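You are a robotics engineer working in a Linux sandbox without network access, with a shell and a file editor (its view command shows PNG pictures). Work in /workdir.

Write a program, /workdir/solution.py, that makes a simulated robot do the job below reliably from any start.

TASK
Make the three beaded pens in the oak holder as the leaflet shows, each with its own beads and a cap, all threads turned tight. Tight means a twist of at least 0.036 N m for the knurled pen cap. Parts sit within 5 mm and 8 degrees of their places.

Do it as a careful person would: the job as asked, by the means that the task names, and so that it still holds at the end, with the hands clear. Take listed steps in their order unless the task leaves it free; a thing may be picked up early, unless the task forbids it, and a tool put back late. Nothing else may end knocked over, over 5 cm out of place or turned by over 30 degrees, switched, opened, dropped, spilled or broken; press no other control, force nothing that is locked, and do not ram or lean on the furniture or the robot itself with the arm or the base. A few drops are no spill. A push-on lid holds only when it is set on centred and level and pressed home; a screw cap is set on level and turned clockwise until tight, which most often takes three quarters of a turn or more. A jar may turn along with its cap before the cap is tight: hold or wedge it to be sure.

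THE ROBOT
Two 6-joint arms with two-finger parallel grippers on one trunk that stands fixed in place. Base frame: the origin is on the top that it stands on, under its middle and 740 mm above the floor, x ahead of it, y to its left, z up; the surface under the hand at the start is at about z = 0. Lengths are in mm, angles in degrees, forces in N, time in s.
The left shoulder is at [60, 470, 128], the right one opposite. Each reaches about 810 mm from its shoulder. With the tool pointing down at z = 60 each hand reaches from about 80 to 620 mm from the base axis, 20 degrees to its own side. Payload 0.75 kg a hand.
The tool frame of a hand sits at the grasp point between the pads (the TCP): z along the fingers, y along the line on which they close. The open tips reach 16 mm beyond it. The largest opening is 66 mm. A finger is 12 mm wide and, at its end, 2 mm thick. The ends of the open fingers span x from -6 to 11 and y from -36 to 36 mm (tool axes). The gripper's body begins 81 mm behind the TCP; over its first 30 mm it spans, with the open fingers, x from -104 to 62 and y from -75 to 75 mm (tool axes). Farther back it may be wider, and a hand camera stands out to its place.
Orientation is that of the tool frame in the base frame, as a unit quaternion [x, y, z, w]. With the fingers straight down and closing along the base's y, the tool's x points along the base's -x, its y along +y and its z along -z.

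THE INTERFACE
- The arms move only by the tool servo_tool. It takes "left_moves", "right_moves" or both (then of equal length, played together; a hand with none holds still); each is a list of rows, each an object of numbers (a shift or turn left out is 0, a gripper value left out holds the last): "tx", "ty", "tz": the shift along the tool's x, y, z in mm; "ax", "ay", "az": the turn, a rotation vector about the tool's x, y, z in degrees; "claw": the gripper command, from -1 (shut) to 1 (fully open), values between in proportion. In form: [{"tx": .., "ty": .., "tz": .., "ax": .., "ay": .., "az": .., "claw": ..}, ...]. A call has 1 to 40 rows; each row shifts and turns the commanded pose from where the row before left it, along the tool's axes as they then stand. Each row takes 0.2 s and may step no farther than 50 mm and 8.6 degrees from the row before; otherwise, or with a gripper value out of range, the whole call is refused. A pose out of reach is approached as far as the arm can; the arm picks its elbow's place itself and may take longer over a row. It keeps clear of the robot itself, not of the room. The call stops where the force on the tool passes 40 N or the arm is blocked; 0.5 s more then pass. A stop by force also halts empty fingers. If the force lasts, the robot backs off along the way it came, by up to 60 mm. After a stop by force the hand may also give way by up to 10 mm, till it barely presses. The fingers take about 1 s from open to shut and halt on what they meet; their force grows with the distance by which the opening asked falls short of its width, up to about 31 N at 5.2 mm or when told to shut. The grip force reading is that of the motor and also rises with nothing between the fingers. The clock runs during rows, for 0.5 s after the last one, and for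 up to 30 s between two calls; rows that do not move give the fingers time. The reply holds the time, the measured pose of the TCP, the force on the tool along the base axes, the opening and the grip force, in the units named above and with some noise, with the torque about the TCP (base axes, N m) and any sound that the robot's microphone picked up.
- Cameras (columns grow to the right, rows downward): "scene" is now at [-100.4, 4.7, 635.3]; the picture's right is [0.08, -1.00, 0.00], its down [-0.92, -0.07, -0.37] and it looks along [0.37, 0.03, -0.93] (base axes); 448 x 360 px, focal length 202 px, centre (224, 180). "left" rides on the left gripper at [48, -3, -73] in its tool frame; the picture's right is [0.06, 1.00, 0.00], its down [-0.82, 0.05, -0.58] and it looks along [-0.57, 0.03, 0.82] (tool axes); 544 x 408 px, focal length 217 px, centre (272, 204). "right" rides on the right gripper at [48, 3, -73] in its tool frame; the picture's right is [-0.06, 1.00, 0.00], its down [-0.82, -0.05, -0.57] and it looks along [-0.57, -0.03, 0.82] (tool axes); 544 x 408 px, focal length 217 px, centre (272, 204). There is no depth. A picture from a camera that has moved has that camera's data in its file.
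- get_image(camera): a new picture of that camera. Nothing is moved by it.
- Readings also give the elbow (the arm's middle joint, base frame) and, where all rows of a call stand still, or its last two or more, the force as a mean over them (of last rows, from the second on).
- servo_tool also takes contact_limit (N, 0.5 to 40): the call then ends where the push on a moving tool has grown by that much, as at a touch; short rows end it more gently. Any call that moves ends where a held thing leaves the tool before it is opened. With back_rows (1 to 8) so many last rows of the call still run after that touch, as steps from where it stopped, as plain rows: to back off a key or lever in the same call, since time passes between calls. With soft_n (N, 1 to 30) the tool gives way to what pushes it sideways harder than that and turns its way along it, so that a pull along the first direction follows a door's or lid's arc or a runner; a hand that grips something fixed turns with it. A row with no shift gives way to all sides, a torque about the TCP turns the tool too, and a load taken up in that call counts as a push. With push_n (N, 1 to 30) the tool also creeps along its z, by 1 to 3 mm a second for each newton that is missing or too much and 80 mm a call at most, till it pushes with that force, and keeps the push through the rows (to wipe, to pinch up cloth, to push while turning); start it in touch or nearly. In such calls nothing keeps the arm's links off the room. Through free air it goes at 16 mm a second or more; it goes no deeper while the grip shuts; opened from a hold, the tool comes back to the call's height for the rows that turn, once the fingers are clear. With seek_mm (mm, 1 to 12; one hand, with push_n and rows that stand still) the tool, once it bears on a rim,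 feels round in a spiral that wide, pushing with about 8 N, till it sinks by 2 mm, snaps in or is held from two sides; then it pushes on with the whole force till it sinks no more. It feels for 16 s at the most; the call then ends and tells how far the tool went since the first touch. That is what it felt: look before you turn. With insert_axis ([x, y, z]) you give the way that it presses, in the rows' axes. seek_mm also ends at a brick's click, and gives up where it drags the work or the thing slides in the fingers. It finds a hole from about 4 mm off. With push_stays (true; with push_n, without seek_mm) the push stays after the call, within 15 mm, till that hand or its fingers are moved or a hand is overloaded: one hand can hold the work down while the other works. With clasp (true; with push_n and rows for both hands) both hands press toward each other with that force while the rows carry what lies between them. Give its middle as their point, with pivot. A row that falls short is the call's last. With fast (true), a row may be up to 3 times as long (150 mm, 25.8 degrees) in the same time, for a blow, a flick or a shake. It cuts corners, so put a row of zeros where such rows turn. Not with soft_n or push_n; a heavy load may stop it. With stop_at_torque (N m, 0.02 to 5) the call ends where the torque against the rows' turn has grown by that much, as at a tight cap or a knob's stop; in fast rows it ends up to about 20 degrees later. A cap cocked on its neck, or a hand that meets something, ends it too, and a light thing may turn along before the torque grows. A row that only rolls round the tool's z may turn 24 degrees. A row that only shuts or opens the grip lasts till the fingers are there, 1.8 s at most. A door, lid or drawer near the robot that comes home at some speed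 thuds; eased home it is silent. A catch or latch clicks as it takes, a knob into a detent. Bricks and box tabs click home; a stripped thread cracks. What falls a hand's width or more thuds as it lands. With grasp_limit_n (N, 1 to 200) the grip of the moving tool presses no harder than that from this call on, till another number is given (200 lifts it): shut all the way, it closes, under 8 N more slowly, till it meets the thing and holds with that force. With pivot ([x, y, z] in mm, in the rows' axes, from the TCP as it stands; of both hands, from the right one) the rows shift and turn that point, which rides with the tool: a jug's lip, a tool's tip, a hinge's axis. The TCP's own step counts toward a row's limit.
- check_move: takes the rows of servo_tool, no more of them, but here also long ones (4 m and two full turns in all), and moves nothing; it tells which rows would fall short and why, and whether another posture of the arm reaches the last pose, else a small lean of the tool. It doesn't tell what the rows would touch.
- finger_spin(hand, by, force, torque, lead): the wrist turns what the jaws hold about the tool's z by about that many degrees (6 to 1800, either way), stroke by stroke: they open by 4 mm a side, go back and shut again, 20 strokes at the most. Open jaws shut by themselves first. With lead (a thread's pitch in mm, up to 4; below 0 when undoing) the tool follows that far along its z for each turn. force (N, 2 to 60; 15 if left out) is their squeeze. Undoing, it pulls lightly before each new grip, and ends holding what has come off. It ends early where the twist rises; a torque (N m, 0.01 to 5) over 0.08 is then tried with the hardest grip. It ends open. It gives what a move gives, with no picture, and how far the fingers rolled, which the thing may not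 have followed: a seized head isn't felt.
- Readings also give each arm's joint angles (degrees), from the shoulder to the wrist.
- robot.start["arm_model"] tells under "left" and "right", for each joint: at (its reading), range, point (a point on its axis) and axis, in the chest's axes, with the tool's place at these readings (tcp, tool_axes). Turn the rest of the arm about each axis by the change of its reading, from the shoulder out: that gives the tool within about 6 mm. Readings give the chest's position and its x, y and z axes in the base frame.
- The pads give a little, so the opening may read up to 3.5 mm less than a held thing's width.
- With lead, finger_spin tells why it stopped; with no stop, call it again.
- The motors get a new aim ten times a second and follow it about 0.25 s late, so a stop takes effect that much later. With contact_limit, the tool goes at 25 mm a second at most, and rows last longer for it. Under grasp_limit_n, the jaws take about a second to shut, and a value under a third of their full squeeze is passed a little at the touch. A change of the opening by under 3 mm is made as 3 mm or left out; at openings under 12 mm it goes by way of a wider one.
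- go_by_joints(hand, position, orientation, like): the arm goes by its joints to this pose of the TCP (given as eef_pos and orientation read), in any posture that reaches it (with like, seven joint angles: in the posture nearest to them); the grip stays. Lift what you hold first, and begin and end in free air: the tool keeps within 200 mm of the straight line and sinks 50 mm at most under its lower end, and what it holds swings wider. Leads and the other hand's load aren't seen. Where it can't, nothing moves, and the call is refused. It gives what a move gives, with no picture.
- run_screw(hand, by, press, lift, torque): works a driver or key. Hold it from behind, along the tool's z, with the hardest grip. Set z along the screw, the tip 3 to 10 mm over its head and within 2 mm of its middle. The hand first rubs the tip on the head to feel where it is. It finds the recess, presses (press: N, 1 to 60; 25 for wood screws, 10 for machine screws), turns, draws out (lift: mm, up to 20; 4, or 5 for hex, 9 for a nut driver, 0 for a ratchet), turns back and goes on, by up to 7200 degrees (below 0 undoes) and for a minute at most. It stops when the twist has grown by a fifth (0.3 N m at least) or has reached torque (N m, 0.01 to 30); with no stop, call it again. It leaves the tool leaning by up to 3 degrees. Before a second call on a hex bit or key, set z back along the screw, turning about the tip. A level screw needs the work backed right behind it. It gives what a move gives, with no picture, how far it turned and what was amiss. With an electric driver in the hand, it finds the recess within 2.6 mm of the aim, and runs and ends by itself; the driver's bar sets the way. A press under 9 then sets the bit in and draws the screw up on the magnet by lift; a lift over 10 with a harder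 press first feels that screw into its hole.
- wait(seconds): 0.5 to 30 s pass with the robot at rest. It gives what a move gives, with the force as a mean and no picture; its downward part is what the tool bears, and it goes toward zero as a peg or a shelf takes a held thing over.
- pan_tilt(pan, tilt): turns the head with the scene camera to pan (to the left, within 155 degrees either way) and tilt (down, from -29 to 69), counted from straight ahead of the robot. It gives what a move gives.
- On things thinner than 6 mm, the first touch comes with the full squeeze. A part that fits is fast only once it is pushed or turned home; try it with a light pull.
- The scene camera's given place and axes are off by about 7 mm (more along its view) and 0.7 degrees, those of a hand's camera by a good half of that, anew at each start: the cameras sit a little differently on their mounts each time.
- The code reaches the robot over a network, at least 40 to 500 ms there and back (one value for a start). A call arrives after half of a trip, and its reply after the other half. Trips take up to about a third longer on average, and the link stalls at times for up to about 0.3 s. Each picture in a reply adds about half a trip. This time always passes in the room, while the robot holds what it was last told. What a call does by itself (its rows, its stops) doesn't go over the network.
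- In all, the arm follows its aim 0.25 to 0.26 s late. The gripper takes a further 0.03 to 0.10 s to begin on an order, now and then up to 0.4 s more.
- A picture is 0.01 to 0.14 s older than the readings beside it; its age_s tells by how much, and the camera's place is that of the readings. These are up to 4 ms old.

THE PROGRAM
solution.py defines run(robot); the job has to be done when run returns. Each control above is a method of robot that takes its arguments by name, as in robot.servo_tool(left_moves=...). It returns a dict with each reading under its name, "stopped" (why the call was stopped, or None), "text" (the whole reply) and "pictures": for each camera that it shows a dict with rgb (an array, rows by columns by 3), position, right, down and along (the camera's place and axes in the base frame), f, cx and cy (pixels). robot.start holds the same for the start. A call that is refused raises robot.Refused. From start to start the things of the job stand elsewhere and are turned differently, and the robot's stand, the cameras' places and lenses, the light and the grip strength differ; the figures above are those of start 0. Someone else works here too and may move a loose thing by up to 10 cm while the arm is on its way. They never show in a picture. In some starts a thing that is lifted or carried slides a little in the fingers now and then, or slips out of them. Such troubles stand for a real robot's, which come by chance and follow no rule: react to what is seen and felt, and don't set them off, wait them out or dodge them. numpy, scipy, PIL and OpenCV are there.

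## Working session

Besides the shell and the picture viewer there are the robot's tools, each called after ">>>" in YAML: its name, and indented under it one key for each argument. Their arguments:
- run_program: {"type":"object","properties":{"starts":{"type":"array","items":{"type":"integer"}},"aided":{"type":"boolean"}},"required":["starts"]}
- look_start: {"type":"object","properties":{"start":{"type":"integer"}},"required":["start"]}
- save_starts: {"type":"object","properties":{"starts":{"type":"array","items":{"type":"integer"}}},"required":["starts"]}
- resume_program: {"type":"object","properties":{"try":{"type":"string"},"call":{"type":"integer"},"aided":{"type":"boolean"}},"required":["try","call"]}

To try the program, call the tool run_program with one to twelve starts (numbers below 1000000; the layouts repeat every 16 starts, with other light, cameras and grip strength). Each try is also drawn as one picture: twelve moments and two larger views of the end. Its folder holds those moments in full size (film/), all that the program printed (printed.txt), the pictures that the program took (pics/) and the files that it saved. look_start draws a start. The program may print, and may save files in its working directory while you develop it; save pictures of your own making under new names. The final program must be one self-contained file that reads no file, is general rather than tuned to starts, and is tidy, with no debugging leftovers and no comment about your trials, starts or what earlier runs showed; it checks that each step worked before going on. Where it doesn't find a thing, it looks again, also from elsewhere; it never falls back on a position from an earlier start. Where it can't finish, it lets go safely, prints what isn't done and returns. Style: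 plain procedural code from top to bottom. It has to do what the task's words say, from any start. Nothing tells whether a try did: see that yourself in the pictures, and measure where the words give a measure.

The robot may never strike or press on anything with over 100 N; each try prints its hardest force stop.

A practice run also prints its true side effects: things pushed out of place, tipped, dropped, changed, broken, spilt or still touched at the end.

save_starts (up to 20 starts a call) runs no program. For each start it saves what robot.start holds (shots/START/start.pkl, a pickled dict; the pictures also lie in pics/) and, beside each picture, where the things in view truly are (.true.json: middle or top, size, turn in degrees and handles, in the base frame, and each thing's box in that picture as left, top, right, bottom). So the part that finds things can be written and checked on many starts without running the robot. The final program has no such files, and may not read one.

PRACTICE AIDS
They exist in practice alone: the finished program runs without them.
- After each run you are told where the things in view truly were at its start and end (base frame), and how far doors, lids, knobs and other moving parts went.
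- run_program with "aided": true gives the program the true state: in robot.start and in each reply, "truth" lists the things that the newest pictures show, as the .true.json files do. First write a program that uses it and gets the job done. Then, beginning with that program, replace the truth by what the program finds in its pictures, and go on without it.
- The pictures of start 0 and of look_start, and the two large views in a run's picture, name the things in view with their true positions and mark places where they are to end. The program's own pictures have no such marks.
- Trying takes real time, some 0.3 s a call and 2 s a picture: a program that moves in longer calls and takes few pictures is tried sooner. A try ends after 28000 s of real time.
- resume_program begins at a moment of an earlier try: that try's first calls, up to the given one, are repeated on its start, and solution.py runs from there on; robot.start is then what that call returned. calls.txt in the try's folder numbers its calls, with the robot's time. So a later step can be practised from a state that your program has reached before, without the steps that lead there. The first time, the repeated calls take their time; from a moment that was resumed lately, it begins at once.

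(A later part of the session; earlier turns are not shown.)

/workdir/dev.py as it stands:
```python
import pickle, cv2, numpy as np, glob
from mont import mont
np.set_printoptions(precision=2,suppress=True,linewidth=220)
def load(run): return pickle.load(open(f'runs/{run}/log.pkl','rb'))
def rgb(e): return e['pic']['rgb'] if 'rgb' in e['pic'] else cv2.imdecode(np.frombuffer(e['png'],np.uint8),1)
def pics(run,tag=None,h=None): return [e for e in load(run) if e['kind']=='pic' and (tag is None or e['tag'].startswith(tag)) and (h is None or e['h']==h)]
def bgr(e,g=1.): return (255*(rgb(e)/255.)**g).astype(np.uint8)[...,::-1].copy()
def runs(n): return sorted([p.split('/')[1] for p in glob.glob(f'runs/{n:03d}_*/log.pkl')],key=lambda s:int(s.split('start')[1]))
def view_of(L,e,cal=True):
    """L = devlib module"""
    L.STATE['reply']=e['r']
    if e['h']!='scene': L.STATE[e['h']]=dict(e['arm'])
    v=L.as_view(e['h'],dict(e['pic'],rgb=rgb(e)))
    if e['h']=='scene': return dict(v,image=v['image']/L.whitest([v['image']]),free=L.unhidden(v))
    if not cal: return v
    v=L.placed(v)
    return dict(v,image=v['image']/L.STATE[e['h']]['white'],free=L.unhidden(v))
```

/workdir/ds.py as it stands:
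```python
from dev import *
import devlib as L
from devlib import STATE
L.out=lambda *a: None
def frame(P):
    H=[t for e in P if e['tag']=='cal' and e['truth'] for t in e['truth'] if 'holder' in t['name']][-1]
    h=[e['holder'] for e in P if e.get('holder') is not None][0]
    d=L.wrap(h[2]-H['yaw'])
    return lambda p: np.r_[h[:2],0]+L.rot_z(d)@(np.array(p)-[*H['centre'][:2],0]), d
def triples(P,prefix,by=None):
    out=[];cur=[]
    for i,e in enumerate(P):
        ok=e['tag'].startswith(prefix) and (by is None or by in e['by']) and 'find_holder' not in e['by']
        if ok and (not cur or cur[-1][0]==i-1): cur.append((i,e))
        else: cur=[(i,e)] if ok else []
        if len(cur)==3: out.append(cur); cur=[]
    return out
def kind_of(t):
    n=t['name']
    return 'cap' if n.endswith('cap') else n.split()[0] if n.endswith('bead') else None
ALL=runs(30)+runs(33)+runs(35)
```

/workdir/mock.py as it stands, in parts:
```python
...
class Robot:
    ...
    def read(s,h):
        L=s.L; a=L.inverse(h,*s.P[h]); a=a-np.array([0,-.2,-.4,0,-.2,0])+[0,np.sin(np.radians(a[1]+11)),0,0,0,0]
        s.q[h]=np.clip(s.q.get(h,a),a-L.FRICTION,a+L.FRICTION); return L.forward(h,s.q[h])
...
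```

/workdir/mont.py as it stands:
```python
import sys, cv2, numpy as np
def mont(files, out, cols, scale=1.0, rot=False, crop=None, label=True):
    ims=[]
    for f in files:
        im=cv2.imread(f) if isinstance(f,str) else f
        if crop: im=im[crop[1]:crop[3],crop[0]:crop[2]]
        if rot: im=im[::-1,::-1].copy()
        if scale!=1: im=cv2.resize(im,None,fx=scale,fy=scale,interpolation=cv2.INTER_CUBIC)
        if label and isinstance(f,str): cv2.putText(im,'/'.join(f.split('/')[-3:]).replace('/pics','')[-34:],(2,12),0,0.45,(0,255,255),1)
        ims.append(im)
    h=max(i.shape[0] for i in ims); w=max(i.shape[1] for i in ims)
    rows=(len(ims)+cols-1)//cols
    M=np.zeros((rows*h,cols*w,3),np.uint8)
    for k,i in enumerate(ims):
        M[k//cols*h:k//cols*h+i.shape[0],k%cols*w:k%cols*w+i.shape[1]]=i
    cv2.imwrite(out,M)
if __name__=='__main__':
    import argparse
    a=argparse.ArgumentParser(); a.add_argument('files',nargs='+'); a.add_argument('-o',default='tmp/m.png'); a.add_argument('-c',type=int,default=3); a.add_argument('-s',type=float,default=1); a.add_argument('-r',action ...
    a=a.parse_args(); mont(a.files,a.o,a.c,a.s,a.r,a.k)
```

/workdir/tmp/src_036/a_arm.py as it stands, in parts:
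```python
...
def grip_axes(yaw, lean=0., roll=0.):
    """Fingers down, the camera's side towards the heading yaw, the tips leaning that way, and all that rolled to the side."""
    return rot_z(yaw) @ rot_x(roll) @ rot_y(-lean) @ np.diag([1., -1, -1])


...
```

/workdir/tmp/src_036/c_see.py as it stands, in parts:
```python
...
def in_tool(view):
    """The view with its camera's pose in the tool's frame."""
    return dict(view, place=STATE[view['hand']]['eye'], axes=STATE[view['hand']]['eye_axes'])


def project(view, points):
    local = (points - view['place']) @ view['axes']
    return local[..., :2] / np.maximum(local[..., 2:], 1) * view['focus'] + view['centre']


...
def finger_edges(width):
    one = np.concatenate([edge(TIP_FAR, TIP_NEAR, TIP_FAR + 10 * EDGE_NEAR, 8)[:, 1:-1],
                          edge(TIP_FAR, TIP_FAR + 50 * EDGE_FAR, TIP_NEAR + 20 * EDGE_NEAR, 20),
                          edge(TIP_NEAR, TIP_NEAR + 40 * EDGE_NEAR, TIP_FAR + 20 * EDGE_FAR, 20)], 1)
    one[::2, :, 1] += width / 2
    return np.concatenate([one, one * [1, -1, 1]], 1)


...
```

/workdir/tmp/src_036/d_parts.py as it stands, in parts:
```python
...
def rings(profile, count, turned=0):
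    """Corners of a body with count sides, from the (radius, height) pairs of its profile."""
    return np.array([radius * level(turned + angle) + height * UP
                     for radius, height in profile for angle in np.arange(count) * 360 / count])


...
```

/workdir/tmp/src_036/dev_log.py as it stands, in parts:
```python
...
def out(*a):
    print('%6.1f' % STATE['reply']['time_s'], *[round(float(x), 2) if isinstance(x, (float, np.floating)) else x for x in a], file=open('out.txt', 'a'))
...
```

```bash
cd /workdir && awk '$1>880 && $1<1300' runs/036_start35/out.txt | grep -v "dip \|peaks\|found \|rod terms" | cut -c1-260 | head -120
```

```text
 882.7 arrive 10 [-0.45 -0.31  0.23]
 887.9 peck blue yaw 50.39 lean 29.3 centre 133.16
 887.9      truth [('purple pen blank', [262.0, 57.0, 74.0], 165.0, 0)] ('err', array([-0.12, -1.03,  1.16]), 3)
 896.8 THREADED blue 1.02 1.0 [ -0.3  -0.7 130. ] ('err', array([-0.56, -1.23,  0.  ]), 0)
 916.2    cap 0.01 0.09 1.2 1.2
 916.2 examine cap [202.   218.15  14.8 ] clear 0.1 colour 1.0 [-0.74  0.18  0.64] -0.01 [0. 0. 1.] ('err', array([-67.57, -57.89,  -1.2 ]), 0)
 925.0    cap 0.19 0.68 1.53 1.53
 925.0 examine cap [119.45 338.9   11.2 ] clear 0.91 colour 0.98 [-0.53 -0.37  0.77] 0.27 [0.98 0.2  0.  ] ('err', array([-0.63, -2.02,  4.2 ]), 90)
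 925.0    on table 3.2
 925.0 no way: the left hand has no way to [120. 339.   8.]
 931.2    text: left hand out of reach, approached as far as the arm can: row 10 (row 10: the arm would meet the robot's body; short by 0.0 mm and 4.0 degrees)
 932.1 TROUBLE in take_upright the left arm was stopped: out of reach
 937.5    cap 0.18 0.66 1.53 1.46
 937.5 examine cap [120.25 335.8    8.8 ] clear 0.84 colour 1.0 [-0.87  0.02  0.5 ] 0.25 [1.   0.07 0.  ] ('err', array([ 0.17, -5.12,  1.8 ]), 90)
 937.5    on table 0.8
 937.5 no way: the left hand has no way to [120. 336.   8.]
 943.0 hover [-0.5  3.6  0. ] 0.76 0.91 grip [ 11.9 154.1  29. ]
 945.2 arrive 1 [ 0.05  0.42 -1.04]
 946.7 grip rough 13.1 height -2.14
 958.6 arrive 2 [-0.6   0.33  1.92]
 966.4    cap 0.15 0.67 1.9 1.79
 966.4 examine cap [271.2 234.   13. ] clear 0.95 colour 1.0 [-0.26 -0.22  0.94] 0.15 [-0.7  -0.71  0.  ] ('err', array([-1.67, -1.07, -2.  ]), 90)
 966.4    on left board -3.0
 968.8 hover [-0.5 -1.4  0. ] 0.89 1.0 grip [ 3.57 45.42 38.  ]
 971.0 arrive 1 [ 0.74 -0.13 -0.75]
 972.5 grip cap 13.1 height -1.05
 981.7 arrive 1 [-0.46  0.28 -0.97]
 993.8    cap 0.12 0.04 1.72 1.6
 993.8 examine cap [273.  232.3  20.6] clear 0.89 colour 1.0 [0.36 0.44 0.82] 0.06 [0. 0. 1.] ('err', array([-0.89, -0.78,  4.6 ]), 0)
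 993.8    on left board 4.6
 996.3 hover [-0.6 -1.3  0. ] 0.88 1.0 grip [  0.  395.8  29. ]
1002.5 arrive 3 [ 0.59 -0.2   0.98]
1004.0 grip cap 12.9 height -0.22
1022.1 top bead [  0.6   0.9 130. ] 0.93 1.0 rod [  0.4   1.  140.8] 2.95 ('err', array([-0.05,  0.66, 66.8 ]), 0)
1022.1    in hand 1.3 1.8
1030.5 arrive 4 [ 0.41 -0.17 -1.3 ]
1033.1 peck cap yaw -119.53 lean 29.01 centre 151.03
1033.1      truth [('pink pen blank', [380.0, 33.0, 74.0], -23.0, 1)] ('err', array([3.18, 2.33, 0.03]), 1)
1048.5 pull test 0.88 0.0 from [ -35.94 -178.16  168.79] 169.47 [('pink pen blank', [380.0, 34.0, 74.0], -23.0, 0)]
1055.5 top bead [  0.4   1.  130. ] 0.93 1.0 rod [  0.    1.  140.4] 2.99 ('err', array([-0.45,  0.66, 66.4 ]), 0)
1055.5    in hand 1.3 1.75
1069.6 arrive 7 [-0.29 -0.28  0.1 ]
1072.4 peck cap yaw -119.62 lean 29.01 centre 150.94
1072.4      truth [('pink pen blank', [380.0, 33.0, 74.0], -23.0, 0)] ('err', array([ 3.49,  1.52, -0.06]), 1)
1087.7 pull test 0.92 0.0 from [ -37.37 -177.78  167.  ] 169.47 [('pink pen blank', [380.0, 34.0, 74.0], -23.0, 0)]
1094.9 top bead [  0.9   1.3 130. ] 0.93 1.0 rod [  0.5   1.1 140. ] 2.98 ('err', array([ 0.05,  0.76, 66.  ]), 0)
1094.9    in hand 1.3 1.76
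1103.3 arrive 4 [-0.29 -0.07  0.71]
1105.9 peck cap yaw -119.6 lean 29.01 centre 150.87
1105.9      truth [('pink pen blank', [380.0, 33.0, 74.0], -23.0, 1)] ('err', array([ 3.74,  2.23, -0.13]), 1)
1121.2 pull test 0.89 0.0 from [ -36.34 -178.69  166.95] 169.47 [('pink pen blank', [380.0, 34.0, 74.0], -23.0, 0)]
1128.2 top bead [  0.7   1.3 130. ] 0.92 1.0 rod [  0.1   1.  140. ] 3.02 ('err', array([-0.35,  0.66, 66.  ]), 0)
1128.2    in hand 1.3 1.83
1142.4 arrive 7 [0.11 0.03 0.4 ]
1145.0 peck cap yaw -119.58 lean 29.01 centre 151.14
1145.0      truth [('pink pen blank', [380.0, 33.0, 74.0], -23.0, 1)] ('err', array([3.6 , 1.8 , 0.14]), 1)
1160.4 pull test 1.0 0.0 from [ -36.65 -177.67  167.61] 169.47 [('pink pen blank', [380.0, 34.0, 74.0], -23.0, 0)]
1168.0 top bead [  0.4   1.1 130. ] 0.93 1.0 rod [  0.1   1.  140.4] 3.05 ('err', array([-0.35,  0.66, 66.4 ]), 0)
1168.0    in hand 1.3 1.78
1180.2 arrive 6 [ 0.21 -0.07  0.2 ]
1182.9 peck cap yaw -120.0 lean 29.01 centre 151.05
1182.9      truth [('pink pen blank', [380.0, 33.0, 74.0], -23.0, 1)] ('err', array([2.94, 2.13, 0.05]), 1)
1198.1 pull test 0.81 0.0 from [ -36.25 -178.78  167.46] 169.47 [('pink pen blank', [380.0, 34.0, 74.0], -23.0, 0)]
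1205.4 top bead [  1.    1.3 130. ] 0.93 1.0 rod [  0.7   1.1 139.6] 3.04 ('err', array([ 0.25,  0.76, 65.6 ]), 0)
1205.4    in hand 1.3 1.77
1214.0 arrive 4 [ 0.11 -0.36 -1.79]
1216.6 peck cap yaw -119.79 lean 29.01 centre 150.99
1216.6      truth [('pink pen blank', [380.0, 33.0, 74.0], -23.0, 1)] ('err', array([ 3.23,  2.2 , -0.01]), 1)
1232.0 pull test 0.85 0.0 from [ -36.53 -178.67  166.12] 169.47 [('pink pen blank', [380.0, 34.0, 74.0], -23.0, 0)]
1239.3 top bead [  1.    1.3 130. ] 0.92 1.0 rod [  0.6   1.2 139.6] 3.02 ('err', array([ 0.15,  0.86, 65.6 ]), 0)
1239.3    in hand 1.3 1.76
1264.8 arrive 13 [-0.19 -0.57  0.89]
1267.4 peck cap yaw -119.54 lean 29.01 centre 150.95
1267.4      truth [('pink pen blank', [380.0, 33.0, 74.0], -23.0, 1)] ('err', array([ 3.48,  2.01, -0.05]), 1)
1282.7 pull test 0.87 0.0 from [ -35.96 -178.07  166.37] 169.47 [('pink pen blank', [380.0, 34.0, 74.0], -23.0, 0)]
1283.7 TROUBLE in close_pen the cap part does not go onto the rod
1298.0 arrive 1 [0.46 1.   0.77]
```

```bash
cd /workdir && grep -E "stroke" runs/036_start18/out.txt | tail -8 | cut -c1-420; cat v.py | head -30
```

```text
2149.0 stroke 700 spot [ 0.13 -1.3  11.01] [ 0.08  1.12 10.95] 13.0 9.9 [] 0.12
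2166.4 stroke 800 spot [ 1.74 -1.08  9.35] [1.72 0.92 9.03] 13.2 9.9 [] 0.16
2183.8 stroke 900 spot [ 2.23 -0.5   9.26] [2.1  0.69 9.12] 13.2 9.9 [] 0.14
2203.1 stroke 1000 spot [ 1.88 -0.2   9.57] [2.24 0.88 9.8 ] 13.2 9.9 [] 0.16
2220.9 stroke 1100 spot [ 1.29 -0.61  9.63] [ 1.    0.98 10.23] 13.0 9.9 [([211.0, -28.0, 77.0], -81.0, 1), ([211.0, -28.0, 149.0], -71.0, 1), ([271.0, -30.0, 23.0], 177.0, 0)] 0.14
2238.8 stroke 1200 spot [ 0.75 -1.33 10.54] [ 2.55  1.12 10.7 ] 13.2 9.9 [([211.0, -28.0, 77.0], -82.0, 1), ([211.0, -28.0, 149.0], -171.0, 1), ([271.0, -30.0, 23.0], 177.0, 0)] 0.21
2258.5 stroke 1300 spot [ 0.93 -1.08 11.64] [ 1.78  1.43 11.83] 13.2 9.9 [([211.0, -27.0, 77.0], -85.0, 1), ([211.0, -27.0, 149.0], 175.0, 1), ([271.0, -30.0, 23.0], 177.0, 0)] 0.14
2276.5 stroke 1400 spot [ 1.69 -0.97 10.83] [ 2.04  0.97 10.63] 13.2 9.9 [([211.0, -27.0, 77.0], -86.0, 1), ([211.0, -28.0, 149.0], 170.0, 1), ([271.0, -30.0, 23.0], 177.0, 0)] 0.19
import sys
from dev import *
import argparse
a=argparse.ArgumentParser(); a.add_argument('run'); a.add_argument('-t',nargs='*'); a.add_argument('-H'); a.add_argument('-c',type=int,default=3); a.add_argument('-s',type=float,default=1); a.add_argument('-k',type=int,nargs=4); a.add_argument('-i',type=int,nargs='*'); a.add_argument('-g',type=float,default=1.); a.add_argument('-n',type=int,nargs=2)
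a=a.parse_args()
P=[(i,e) for i,e in enumerate(pics(a.run)) if (not a.t or any(e['tag'].startswith(t) for t in a.t)) and (not a.H or e['h']==a.H) and (not a.i or i in a.i)]
if a.n: P=P[a.n[0]:a.n[1]]
ims=[]
for i,e in P:
    im=bgr(e,a.g)
    if e['h']!='scene': im=im[::-1,::-1].copy()
    if a.k: im=im[a.k[1]:a.k[3],a.k[0]:a.k[2]]
    im=cv2.resize(im,None,fx=a.s,fy=a.s,interpolation=cv2.INTER_CUBIC)
    cv2.putText(im,f"{i} {e['h'][0]} {e['tag']}",(2,12),0,.45,(0,255,255)); ims.append(im)
mont(ims,'tmp/m.png',a.c)
```

```bash
cd /workdir && python v.py 036_start35 -t "rod pink cap" "peck cap" -n 0 8 -c 4 -k 172 104 372 304 -s 2 -g .8; awk '$1>1280 && $1<2500' runs/036_start35/out.txt | grep -E "peck|truth|in hand|top bead|TROUBLE|examine|grip|pull" | cut -c1-200 | head -90
```

```text
1282.7 pull test 0.87 0.0 from [ -35.96 -178.07  166.37] 169.47 [('pink pen blank', [380.0, 34.0, 74.0], -23.0, 0)]
1283.7 TROUBLE in close_pen the cap part does not go onto the rod
1399.6 examine cap [271.8 233.7  14. ] clear 1.3 colour 0.66 [ 0.   -0.09  1.  ] 0.16 [0. 0. 1.] ('err', array([-1.08, -0.37, -2.  ]), 0)
1405.1 hover [-0.7  0.6  0. ] 1.23 0.91 grip [  0.  262.4  29. ]
1408.9 grip cap 12.9 height 0.05
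1420.2 top bead [  0.9   1.8 130. ] 0.91 1.0 rod [  0.4   1.4 139.6] 3.03 ('err', array([ 0.29,  0.75, 65.6 ]), 0)
1420.2    in hand 0.3 1.7
1435.0 peck cap yaw -119.76 lean 29.06 centre 150.14
1435.0      truth [('pink pen blank', [380.0, 33.0, 74.0], -23.0, 1)] ('err', array([ 3.2 ,  0.91, -0.86]), 1)
1450.3 pull test 0.98 0.0 from [ -37.37 -179.78  167.99] 169.43 [('pink pen blank', [380.0, 34.0, 74.0], -23.0, 0)]
1457.5 top bead [  0.8   1.5 130. ] 0.92 1.0 rod [  0.4   1.6 140.4] 2.99 ('err', array([ 0.29,  0.95, 66.4 ]), 0)
1457.5    in hand 0.3 1.72
1472.5 peck cap yaw -119.49 lean 29.06 centre 150.16
1472.5      truth [('pink pen blank', [380.0, 33.0, 74.0], -23.0, 1)] ('err', array([ 2.86,  1.32, -0.84]), 2)
1487.8 pull test 0.96 0.0 from [ -36.18 -178.47  167.68] 169.43 [('pink pen blank', [380.0, 34.0, 74.0], -23.0, 0)]
1494.8 top bead [  0.2   1.6 130. ] 0.94 1.0 rod [ -0.1   1.5 140. ] 3.02 ('err', array([-0.21,  0.85, 66.  ]), 0)
1494.8    in hand 0.3 1.67
1512.0 peck cap yaw -119.76 lean 29.06 centre 150.38
1512.0      truth [('pink pen blank', [380.0, 33.0, 74.0], -23.0, 1)] ('err', array([ 2.63,  0.92, -0.62]), 2)
1527.4 pull test 0.9 0.0 from [ -36.25 -179.27  167.79] 169.43 [('pink pen blank', [380.0, 33.0, 74.0], -23.0, 1)]
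1535.0 top bead [  0.   -0.9 130. ] 0.93 1.0 rod [ -0.6  -1.2 140. ] 2.99 ('err', array([-0.72, -0.85, 66.  ]), 1)
1535.0    in hand 0.2 1.7
1546.0 peck cap yaw -119.81 lean 29.06 centre 150.15
1546.0      truth [('pink pen blank', [380.0, 32.0, 74.0], -23.0, 2)] ('err', array([ 3.25,  1.16, -0.85]), 2)
1561.5 pull test 0.84 0.0 from [ -36.23 -178.06  167.45] 169.43 [('pink pen blank', [380.0, 33.0, 74.0], -23.0, 2)]
1568.5 top bead [ -0.4  -1.  130. ] 0.93 1.0 rod [ -0.9  -1.5 140. ] 2.97 ('err', array([-1.02, -1.15, 66.  ]), 2)
1568.5    in hand 0.2 1.67
1581.8 peck cap yaw -119.77 lean 29.06 centre 150.04
1581.8      truth [('pink pen blank', [380.0, 32.0, 74.0], -23.0, 2)] ('err', array([ 2.27,  0.85, -0.96]), 2)
1597.3 pull test 0.97 0.0 from [ -36.55 -177.85  166.96] 169.43 [('pink pen blank', [380.0, 33.0, 74.0], -23.0, 1)]
1604.4 top bead [  0.   -0.9 130. ] 0.93 1.0 rod [ -0.5  -1.3 140. ] 3.03 ('err', array([-0.62, -0.95, 66.  ]), 1)
1604.4    in hand 0.3 1.69
1621.2 peck cap yaw -119.88 lean 29.06 centre 150.26
1621.2      truth [('pink pen blank', [380.0, 32.0, 74.0], -23.0, 2)] ('err', array([ 2.81,  1.17, -0.74]), 2)
1636.5 pull test 0.96 0.0 from [ -36.77 -179.76  166.73] 169.43 [('pink pen blank', [380.0, 33.0, 74.0], -23.0, 2)]
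1644.0 top bead [ -0.3  -0.9 130. ] 0.92 1.0 rod [ -1.   -1.5 139.6] 2.94 ('err', array([-1.12, -1.15, 65.6 ]), 2)
1644.0    in hand 0.3 1.67
1666.6 peck cap yaw -119.79 lean 29.06 centre 150.27
1666.6      truth [('pink pen blank', [380.0, 32.0, 74.0], -23.0, 2)] ('err', array([ 2.76,  1.21, -0.73]), 2)
1681.9 pull test 0.0 1.0 from [ -36.21 -179.08  166.94] 169.43 [('pink pen blank', [379.0, 32.0, 90.0], -23.0, 2)]
1985.5 examine cap [268.65 277.6   19.2 ] clear 0.85 colour 0.99 [ 0.79 -0.2   0.57] 0.02 [0. 0. 1.] ('err', array([-0.92,  1.56,  3.2 ]), 0)
1991.8 hover [-0.9 -2.3  0. ] 0.72 1.0 grip [  0.  437.6  29. ]
1995.6 grip cap 12.9 height -1.46
2013.2 top bead [ -1.7   2.4 130. ] 1.06 1.0 rod [ -1.7   1.7 140. ] 3.16 ('err', array([-0.52,  0.79, 66.  ]), 0)
2013.2    in hand 2.3 2.1
2026.0 peck cap yaw -99.8 lean 28.58 centre 150.4
2026.0      truth [('teal pen blank', [320.0, 45.0, 74.0], 41.0, 1)] ('err', array([ 2.66,  2.65, -0.6 ]), 1)
2042.3 pull test 1.0 0.0 from [ -38.37 -177.87  168.51] 169.37 [('teal pen blank', [320.0, 46.0, 74.0], 41.0, 0)]
2049.9 top bead [ -1.1   2.4 130. ] 1.05 1.0 rod [ -1.1   1.7 140.7] 3.12 ('err', array([ 0.08,  0.79, 66.7 ]), 0)
2049.9    in hand 2.2 2.15
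2064.5 peck cap yaw -99.85 lean 28.58 centre 150.11
2064.5      truth [('teal pen blank', [320.0, 45.0, 74.0], 41.0, 1)] ('err', array([ 2.6 ,  1.92, -0.89]), 1)
2080.5 pull test 1.0 0.0 from [ -37.02 -178.03  168.02] 169.37 [('teal pen blank', [320.0, 46.0, 74.0], 41.0, 0)]
2088.1 top bead [ -1.2   2.3 130. ] 1.07 1.0 rod [ -0.9   1.6 140.7] 3.17 ('err', array([ 0.28,  0.69, 66.7 ]), 0)
2088.1    in hand 2.2 2.23
2098.8 peck cap yaw -99.68 lean 28.58 centre 150.09
2098.8      truth [('teal pen blank', [321.0, 45.0, 74.0], 41.0, 1)] ('err', array([ 2.36,  2.57, -0.91]), 1)
2114.9 pull test 1.0 0.0 from [ -35.51 -177.72  166.82] 169.37 [('teal pen blank', [320.0, 46.0, 74.0], 41.0, 1)]
2122.3 top bead [ -1.4   1.5 130. ] 1.05 1.0 rod [ -1.1   0.8 140.7] 3.16 ('err', array([ 0.08, -0.11, 66.7 ]), 1)
2122.3    in hand 2.2 2.11
2137.2 peck cap yaw -99.49 lean 28.58 centre 150.19
2137.2      truth [('teal pen blank', [321.0, 45.0, 74.0], 41.0, 1)] ('err', array([ 2.62,  2.24, -0.81]), 1)
2153.3 pull test 1.0 0.0 from [ -37.6  -178.13  168.65] 169.37 [('teal pen blank', [321.0, 45.0, 74.0], 41.0, 1)]
2160.6 top bead [ -0.1   0.  130. ] 1.07 1.0 rod [  0.2  -0.6 142.3] 3.03 ('err', array([ 0.37, -0.51, 68.3 ]), 1)
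2160.6    in hand 2.2 2.16
2188.2 peck cap yaw -99.68 lean 28.58 centre 150.28
2188.2      truth [('teal pen blank', [321.0, 44.0, 74.0], 41.0, 2)] ('err', array([ 3.48,  2.59, -0.72]), 1)
2204.3 pull test 1.0 0.0 from [ -36.73 -177.32  167.82] 169.37 [('teal pen blank', [321.0, 45.0, 74.0], 41.0, 1)]
2211.7 top bead [ -0.5  -0.5 130. ] 1.05 1.0 rod [ -0.2  -1.1 140.7] 3.17 ('err', array([-0.03, -1.01, 66.7 ]), 1)
2211.7    in hand 2.2 2.3
2226.7 peck cap yaw -99.63 lean 28.58 centre 150.17
2226.7      truth [('teal pen blank', [321.0, 45.0, 74.0], 41.0, 2)] ('err', array([ 2.56,  2.31, -0.83]), 1)
2242.9 pull test 1.0 0.0 from [ -36.83 -177.69  166.91] 169.37 [('teal pen blank', [321.0, 45.0, 74.0], 41.0, 1)]
2250.3 top bead [ -0.6   0.  130. ] 1.05 1.0 rod [ -0.3  -0.9 141.5] 3.09 ('err', array([-0.13, -0.81, 67.5 ]), 1)
2250.3    in hand 2.2 2.25
2266.3 peck cap yaw -99.35 lean 28.58 centre 150.36
2266.3      truth [('teal pen blank', [321.0, 45.0, 74.0], 41.0, 2)] ('err', array([ 3.02,  2.49, -0.64]), 1)
2282.3 pull test 1.0 0.0 from [ -36.79 -177.88  166.  ] 169.37 [('teal pen blank', [320.0, 45.0, 74.0], 41.0, 1)]
2283.3 TROUBLE in close_pen the cap part does not go onto the rod
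2401.4 examine cap [266.2  278.35  18.8 ] clear 0.85 colour 1.0 [ 0.84 -0.19  0.5 ] 0.02 [0. 0. 1.] ('err', array([0.65, 0.34, 2.8 ]), 0)
2408.7 hover [-0.8 -1.4  0. ] 0.86 1.0 grip [  0.  401.2  29. ]
2412.4 grip cap 12.9 height 0.07
2431.5 top bead [  0.7  -0.1 130. ] 1.03 1.0 rod [  0.9  -1.  140.7] 3.15 ('err', array([ 0.46, -0.96, 66.7 ]), 1)
2431.5    in hand 2.1 2.24
2442.4 peck cap yaw -99.56 lean 29.07 centre 151.57
2442.4      truth [('teal pen blank', [321.0, 44.0, 74.0], 41.0, 2)] ('err', array([2.29, 2.25, 0.57]), 1)
2458.5 pull test 1.0 0.0 from [ -36.86 -178.26  166.99] 169.94 [('teal pen blank', [320.0, 45.0, 74.0], 40.0, 1)]
2465.9 top bead [  0.6  -0.6 130. ] 1.04 1.0 rod [  0.4  -1.2 140.7] 3.12 ('err', array([-0.04, -1.16, 66.7 ]), 1)
2465.9    in hand 1.8 2.36
2484.3 peck cap yaw -99.72 lean 29.07 centre 151.57
```

View /workdir/tmp/m.png

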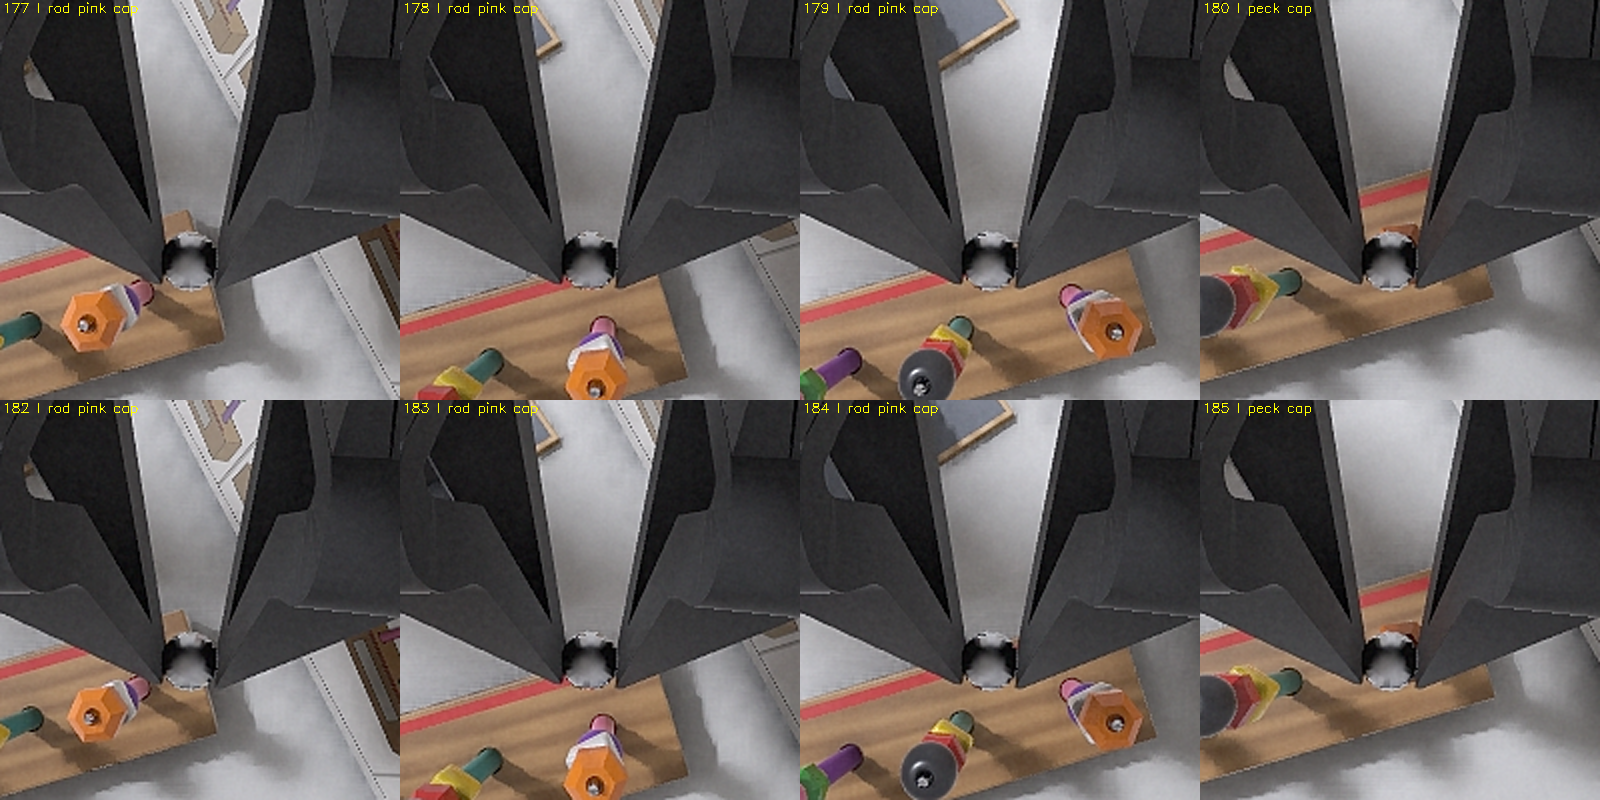

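```bash
cd /workdir && cat > t43.py <<'E'
import glob,re,sys,numpy as np
from dev import runs
np.set_printoptions(precision=1,suppress=True,linewidth=220)
for n in sys.argv[1:]:
  for run in runs(int(n)):
    L=open(f'runs/{run}/out.txt').read().split('\n')
    seq=[];
    for l in L:
        m=re.search(r' peck (\w+) ',l)
        if m:
            if seq and seq[-1][0]==m[1] and not seq[-1][2]: seq[-1][1]+=1
            else: seq.append([m[1],1,0])
        if 'THREADED' in l and seq: seq[-1][2]=1
    print(run,' '.join(f'{k[:3]}{c}' for k,c,_ in seq))
E
python t43.py 35 36; grep adjust runs/036_start35/out.txt runs/036_start16/out.txt runs/036_start18/out.txt | cut -c1-400
```

```text
035_start18 pur1 yel1 gre1 whi1 red1 pin1 ora1
035_start19 pur1 yel1 gre1 whi1 red1 pin1 ora1 bla1 blu1 cap1 cap6 cap1 cap1
035_start20 pur1 yel1 gre1 whi1 red1 pin1 ora1 bla2 blu1 cap1 cap1 cap1
035_start21 pur1 yel1 gre1 whi1
035_start22 pur1 yel1 gre1 whi1 red1 pin1 ora1 bla1 blu1 cap1 cap1 cap1
035_start24 pur1 yel1 gre1 whi1
035_start25 pur1 yel1 gre1 whi1 red2 pin1 ora1 bla1 blu1 cap1 cap1 cap1
035_start26 pur1 yel1 gre1 whi1 red1 pin1 ora1 bla1 blu1 cap1 cap1 cap1
035_start27 pur1 yel1 gre1 whi1 red1 pin1 ora2 bla1 blu1 cap1 cap1 cap1
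035_start29 pur1 yel1 gre1 whi1 red1 pin1 ora1 bla1 blu1 cap1 cap1 cap1
035_start30 pur6 pur6 pur1 yel1 gre1 whi1 red1 pin1 ora1 bla1 blu1 cap2 cap1 cap1
035_start31 pur1 yel1 gre1 whi1 red1 pin1 ora1 bla1 blu1 cap1 cap1 cap1
036_start16 pur1 yel1 gre1 whi1 red1 pin1 ora1 bla1 blu1 cap1 cap1 cap1
036_start17 pur1 yel1 gre1 whi1 red1 pin1 ora1 bla1 blu1 cap1 cap1 cap1
036_start18 pur1 yel1 gre1 whi1 red1 pin1 ora1 bla1 blu1 cap1 cap1 cap1
036_start21 pur1 yel1 gre1 whi1 red1 pin1 ora1 bla1 blu1 cap1 cap1 cap1
036_start23 pur1 yel1 gre1 whi1 red1 pin1 ora1 bla1 blu1 cap1 cap1 cap1
036_start24 pur1 yel1 gre1 whi1 red1 pin1 ora1 bla1 blu1 cap1 cap1 cap1
036_start28 pur1 yel1 gre1 whi1 red1 pin1 ora1 bla1 blu1 cap1 cap1 cap1
036_start35 pur1 yel1 gre1 whi1 red1 pin1 ora1 bla1 blu1 cap7 cap7 cap7 cap6 cap5
036_start36 pur1 yel1 gre1 whi1 red1 pin1 ora1 bla1 blu1 cap1 cap1 cap1
036_start38 pur1 yel1 gre1 whi1 red1 pin1 ora1 bla1 blu1 cap1 cap1 cap1
036_start41 pur1 yel1 gre1 whi1 red1 pin2 ora2 bla1 blu1 cap1 cap1 cap2
036_start45 pur1 yel1 gre1 whi2 red1 pin1 ora2 bla1 blu1 cap1 cap1 cap1
runs/036_start35/out.txt:  97.2 adjust [322.28  48.43 169.43] 0.5 126.72 [-0.74  0.07 -0.14  0.1   0.66 -1.09] [ 0.06  0.62 -5.11] [ 51.09  -4.98 -85.05] [-1.   -0.05 -0.27] [ 1.28 -0.01 -0.56 -1.42 -1.87 -0.29] [-0.07 -0.63 -4.64] [ 52.     6.14 -78.61] [-1.03 -0.03 -0.5 ]
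runs/036_start16/out.txt:  90.5 adjust [283.22 -16.8  184.74] 0.52 124.94 [ 0.6  -0.32  0.21 -1.44 -0.34  1.24] [-0.03  0.06 -1.99] [ 51.26  -3.68 -72.42] [-0.86 -0.   -0.3 ] [-0.39 -0.33  0.54  1.12 -0.37 -0.75] [ 0.03 -0.06 -1.64] [ 47.81  -1.52 -71.01] [-0.99  0.02 -0.39]
runs/036_start18/out.txt: 107.9 adjust [274.27 -28.98 177.63] 0.43 121.78 [ 0.41  0.18  0.03 -2.39 -0.19 -0.78] [ 0.01 -0.79 -0.59] [ 40.32  -5.56 -71.48] [-0.88  0.   -0.26] [ 1.24  0.17 -0.39 -2.08 -1.7  -4.5 ] [-0.03  0.78 -1.81] [ 47.79   5.43 -78.97] [-1.11 -0.07 -0.75]
```

```bash
cd /workdir && cat > t44.py <<'E'
from ds import *
import sys
ims=[]
for run in sys.argv[1:]:
    P=pics(run); m,d=frame(P)
    I=[i for i,e in enumerate(P) if e['tag'].startswith('peck cap') and 'bring_onto_rod' in e['by'] and 'look_across' not in e['by']][0]
    for e in P[I-3:I+1]:
        v=view_of(L,e); s=4; im=cv2.resize(bgr(e,.8),None,fx=s,fy=s,interpolation=cv2.INTER_CUBIC)
        def dot(p,c): cv2.circle(im,tuple(((p+.5)*s).round().astype(int)),1,c,-1)
        for p in L.project(L.in_tool(v),L.finger_edges(v['opening'])[0]): dot(p,(0,255,0))
        for p in L.project(L.in_tool(v),L.HELD+L.rings([(7,0)],24)@L.grip_axes(0,29)): dot(p,(0,0,255))
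        for t in e['truth']:
            if t['name'].endswith('bead') and t['centre'][2]>125:
                for p in L.project(v,m(t['centre'])+L.rings([(9,0),(1.5,13)],24)): dot(p,(255,255,0))
        im=im[::-1,::-1][s*190:s*320,s*210:s*340]; ims.append(im.copy())
mont(ims,'tmp/m.png',4)
E
python t44.py 036_start35 036_start28; awk '$1>2500' runs/036_start35/out.txt | grep -E "peck|truth|in hand|top bead|TROUBLE|examine|grip|pull" | cut -c1-200 | tail -32; for d in runs/036_*; do grep "top bead" $d/out.txt | sed -E 's/.*rod \[ *[-0-9.]+ +[-0-9.]+ +([0-9.]+).*/\1/' | head -12| tr '\n' ' '; echo; done
```

```text
2646.0 peck cap yaw -99.53 lean 29.07 centre 148.95
2646.0      truth [('teal pen blank', [320.0, 44.0, 74.0], 41.0, 2)] ('err', array([3.18, 2.2 , 0.95]), 2)
2662.1 pull test 0.0 1.0 from [ -36.36 -178.83  166.41] 169.94 [('teal pen blank', [321.0, 44.0, 93.0], 41.0, 2)]
2947.7 examine cap [197.25 326.1   14.  ] clear 0.88 colour 0.99 [-0.44  0.47  0.77] 0.12 [0. 0. 1.] ('err', array([-0.93, -1.41, -2.  ]), 0)
2950.4 hover [-0.8 -0.6  0. ] 0.92 1.0 grip [  0.  164.2  29. ]
2954.1 grip cap 12.9 height -0.97
2968.2 top bead [ -1.9  -1.1 130. ] 1.04 1.0 rod [ -1.4  -1.  141.5] 2.95 ('err', array([-0.82, -0.17, 67.5 ]), 0)
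2968.2    in hand -2.1 1.34
2991.8 peck cap yaw -20.95 lean 29.15 centre 150.56
2991.8      truth [('purple pen blank', [261.0, 55.0, 74.0], 165.0, 2)] ('err', array([ 4.49, -0.66,  0.56]), 2)
3008.3 pull test 0.82 0.0 from [  -4.29 -182.02  167.42] 169.81 [('purple pen blank', [260.0, 56.0, 74.0], 165.0, 1)]
3015.7 top bead [ -1.6  -1.5 130. ] 1.03 1.0 rod [ -0.4  -1.8 140.7] 2.84 ('err', array([ 0.18, -0.97, 66.7 ]), 1)
3015.7    in hand -2.1 1.34
3034.1 peck cap yaw -20.63 lean 29.15 centre 150.62
3034.1      truth [('purple pen blank', [261.0, 56.0, 74.0], 165.0, 1)] ('err', array([ 4.45, -1.25, -0.38]), 2)
3050.4 pull test 0.88 0.0 from [  -5.3  -181.47  168.13] 169.81 [('purple pen blank', [261.0, 56.0, 74.0], 165.0, 1)]
3057.4 top bead [ -0.1  -1.8 130. ] 1.03 1.0 rod [  0.9  -1.9 141.1] 2.95 ('err', array([ 0.48, -1.08, 67.1 ]), 1)
3057.4    in hand -2.1 1.35
3070.0 peck cap yaw -20.38 lean 29.15 centre 150.31
3070.0      truth [('purple pen blank', [261.0, 56.0, 74.0], 165.0, 2)] ('err', array([ 4.73, -1.4 ,  0.31]), 2)
3086.6 pull test 0.85 0.0 from [  -5.42 -181.18  168.03] 169.81 [('purple pen blank', [261.0, 56.0, 74.0], 165.0, 1)]
3094.5 top bead [  0.2  -1.1 130. ] 1.05 1.0 rod [  0.8  -1.8 140.8] 3.16 ('err', array([ 0.38, -0.98, 66.8 ]), 1)
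3094.5    in hand -2.0 1.5
3110.9 peck cap yaw -40.58 lean 29.15 centre 150.41
3110.9      truth [('purple pen blank', [261.0, 55.0, 74.0], 165.0, 2)] ('err', array([ 3.99, -1.31,  0.41]), 1)
3127.4 pull test 0.8 0.0 from [  -5.21 -180.59  167.79] 169.81 [('purple pen blank', [260.0, 55.0, 74.0], 165.0, 1)]
3134.5 top bead [ -0.9  -2.6 130. ] 1.04 1.0 rod [ -0.2  -3.1 141.1] 3.02 ('err', array([ 0.37, -1.27, 67.1 ]), 1)
3134.5    in hand -2.1 1.45
3147.1 peck cap yaw -30.47 lean 29.15 centre 150.57
3147.1      truth [('purple pen blank', [261.0, 55.0, 74.0], 165.0, 2)] ('err', array([ 4.49, -1.08,  0.57]), 2)
3163.4 pull test 0.0 0.95 from [  -6.28 -181.08  168.14] 169.81 [('purple pen blank', [260.0, 55.0, 95.0], 165.0, 1)]
3437.4 TROUBLE in close_pen the left arm was stopped: stopped in row 20 (left hand): the held thing left the tool; the commanded pose is now the measured one
140.8 140.7 141.9 143. 141.5 141.9 143.4 142.2 141.9 
141.9 142.3 142.2 140.8 141.5 141.1 141.9 142.2 142.6 
141.9 141.9 142.2 143. 140.8 142.3 141.5 142.2 143. 
142.2 142.2 141.9 141.5 141.5 142.3 142.2 142.6 141.9 
141.5 142.6 141.5 143.6 142.6 141.1 143.8 143. 143. 
142.6 141.9 141.1 143.8 140.4 140.8 142.3 142.6 142.2 
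141.5 141.5 141.9 140.8 139.6 140.4 142.2 142.6 143. 
143. 141.5 142.2 144.8 142.3 141.9 140.8 140.4 140. 140. 140.4 139.6 
141.9 142.3 142.6 142.3 142.6 143. 141.5 142.3 143. 
141.9 140.8 141.5 140.7 141.5 141.5 141.9 142.2 142.6 
139.6 141.1 141.5 140.4 141.5 140. 139.6 139.2 142.3 141.1 140.4 140. 
141.9 141.9 142.3 142.3 140.7 140. 141.9 141.5 143.8 142.6 143. 
```

View /workdir/tmp/m.png

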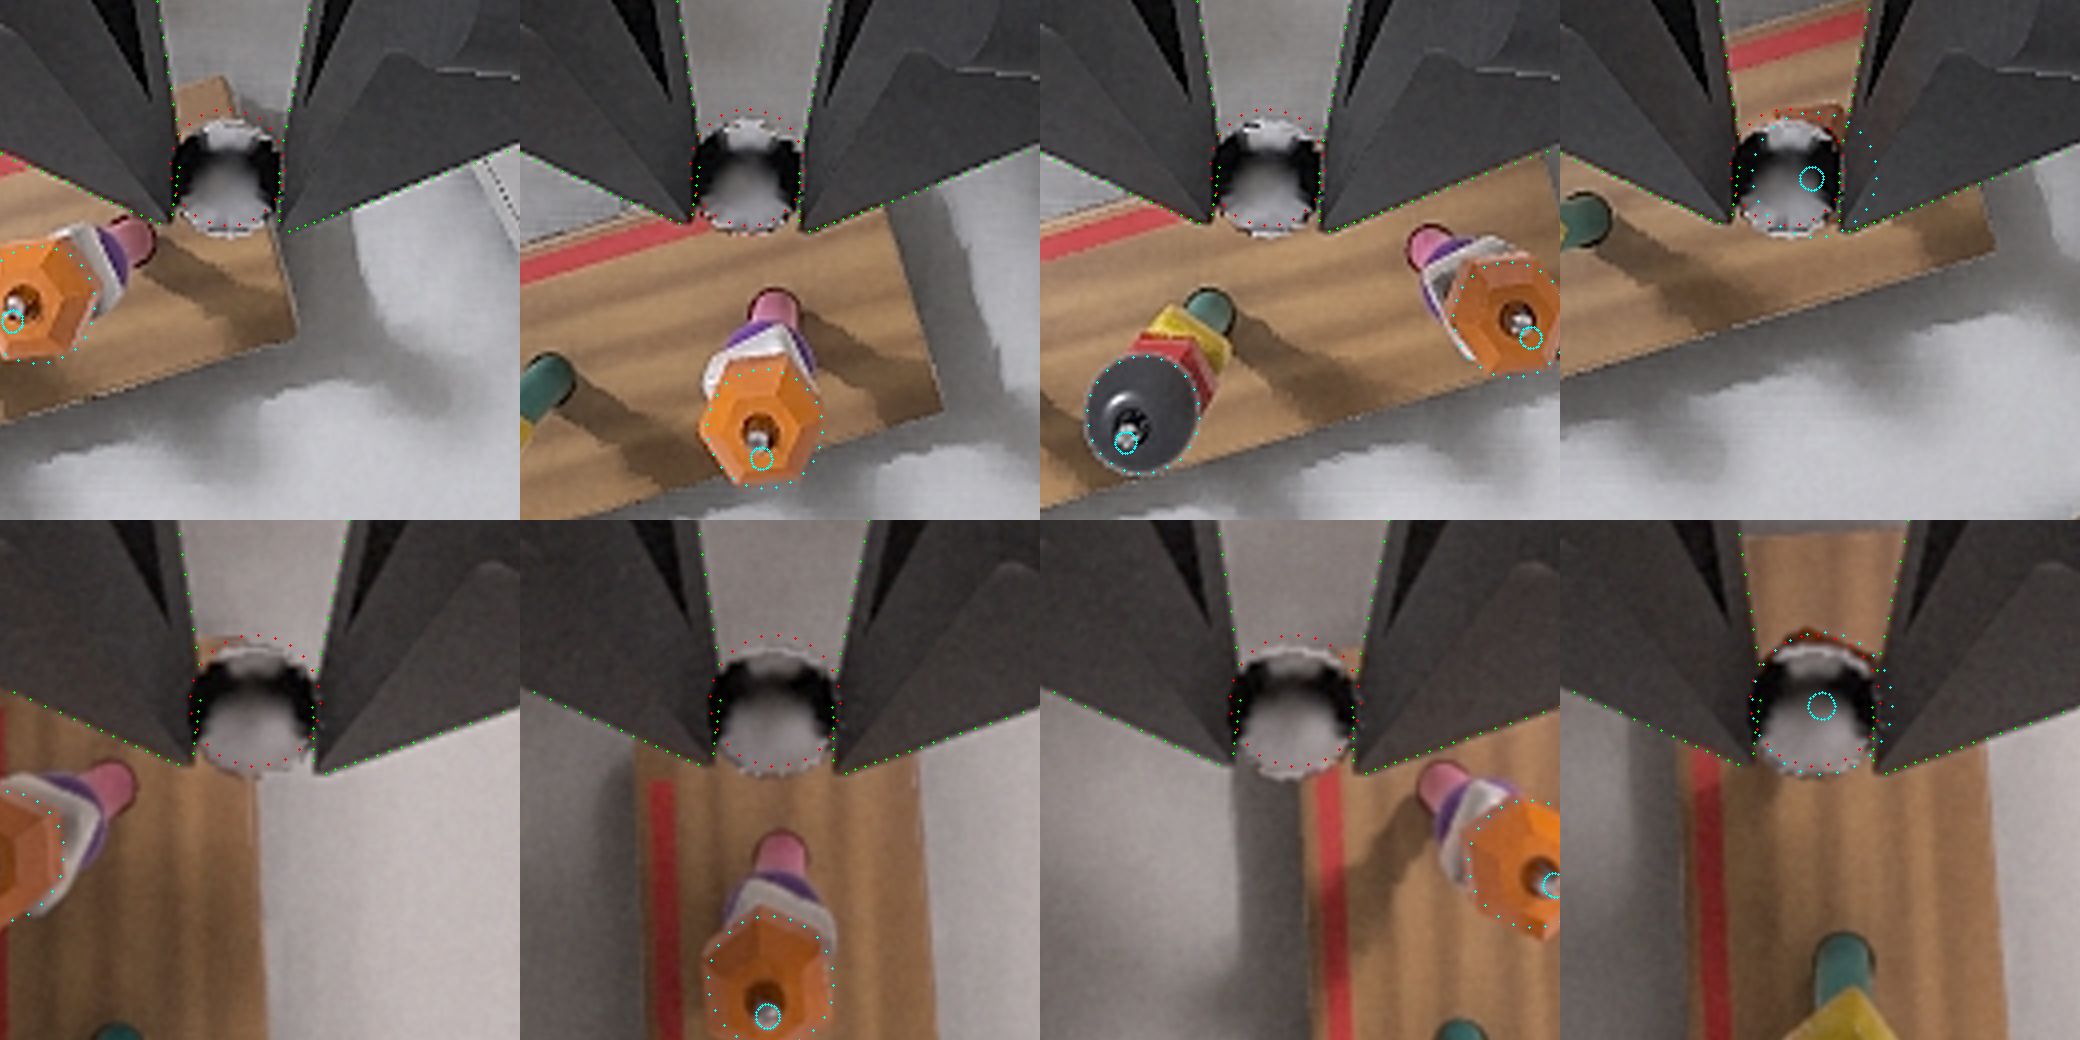

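```bash
cd /workdir && awk '$1>1020 && $1<1150' runs/036_start35/out.txt | grep -E "dip|arrive|peck" | cut -c1-150; awk '$1>2000 && $1<2070' runs/036_start35/out.txt | grep -E "dip|arrive|peck" | cut -c1-150;  echo; grep -B5 "peck cap" runs/036_start28/out.txt | grep -E "dip|arrive|peck"| cut -c1-150; cat t26.py
```

```text
1030.5 arrive 4 [ 0.41 -0.17 -1.3 ]
1031.8    dip 8 4.69 [ 0.42 -0.56 -4.69]
1033.1    dip 12 4.79 [ 0.63 -1.46 -4.79]
1033.1 peck cap yaw -119.53 lean 29.01 centre 151.03
1069.6 arrive 7 [-0.29 -0.28  0.1 ]
1071.1    dip 8 4.29 [ 0.62 -0.87 -4.29]
1072.4    dip 12 4.49 [ 0.32 -1.28 -4.49]
1072.4 peck cap yaw -119.62 lean 29.01 centre 150.94
1103.3 arrive 4 [-0.29 -0.07  0.71]
1104.6    dip 8 3.79 [ 1.02 -0.86 -3.79]
1105.9    dip 12 4.18 [ 0.13 -1.67 -4.18]
1105.9 peck cap yaw -119.6 lean 29.01 centre 150.87
1142.4 arrive 7 [0.11 0.03 0.4 ]
1143.7    dip 8 3.79 [ 0.43 -1.67 -3.79]
1145.0    dip 12 3.89 [ 0.33 -1.97 -3.89]
1145.0 peck cap yaw -119.58 lean 29.01 centre 151.14
2023.4 arrive 5 [-0.46  0.04  0.59]
2024.7    dip 8 4.59 [-0.36 -0.36 -4.59]
2026.0    dip 12 4.6 [ 0.87 -2.44 -4.6 ]
2026.0 peck cap yaw -99.8 lean 28.58 centre 150.4
2061.9 arrive 6 [-0.03 -0.44  0.68]
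2063.2    dip 8 5.41 [ 0.28 -2.14 -5.41]
2064.5    dip 12 5.6 [ 0.19 -3.05 -5.6 ]
2064.5 peck cap yaw -99.85 lean 28.58 centre 150.11

 974.6 arrive 9 [-0.38 -0.1   0.73]
 975.9    dip 8 7.02 [-0.08 -1.89 -7.02]
 977.2    dip 12 9.26 [ 0.31 -1.58 -9.26]
 978.5    dip 16 9.57 [ 1.51 -2.18 -9.57]
 978.5 peck cap yaw -30.75 lean 28.92 centre 147.57
1319.3 arrive 4 [0.28 0.2  0.5 ]
1320.7    dip 8 9.33 [ 0.51  0.54 -9.33]
1322.0    dip 12 9.42 [ 0.42 -0.25 -9.42]
1323.2    dip 16 9.5 [ 0.44 -0.73 -9.5 ]
1323.2 peck cap yaw -109.31 lean 29.14 centre 148.06
1705.6 arrive 7 [-0.2  -0.22 -0.15]
1706.9    dip 8 10.06 [  0.14   0.14 -10.06]
1708.2    dip 12 10.47 [ -0.08  -0.17 -10.47]
1709.4    dip 16 10.63 [  0.03  -1.65 -10.63]
1710.7    dip 20 10.61 [  0.54  -2.34 -10.61]
1710.7 peck cap yaw -119.29 lean 28.85 centre 147.43
import sys
from dev import *
import devlib as L
run,t0,t1=sys.argv[1],float(sys.argv[2]),float(sys.argv[3])
for e in load(run):
    if e['kind']=='move' and t0<=e['r']['time_s']<=t1:
        h=e['h']; r=e['r']
        q=L.inverse(h,np.array(r[h+'_eef_pos']),L.Rotation.from_quat(r[h+'_orientation']).as_matrix())
        print(r['time_s'],h[0],'q',q[:3],q[5].round(),'lead',e['aim']-q,'z',r[h+'_eef_pos'][2],'F',np.array(r[h+'_ft_force']),r[h+'_opening'], 'STOP' if r['stopped'] else '')
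```

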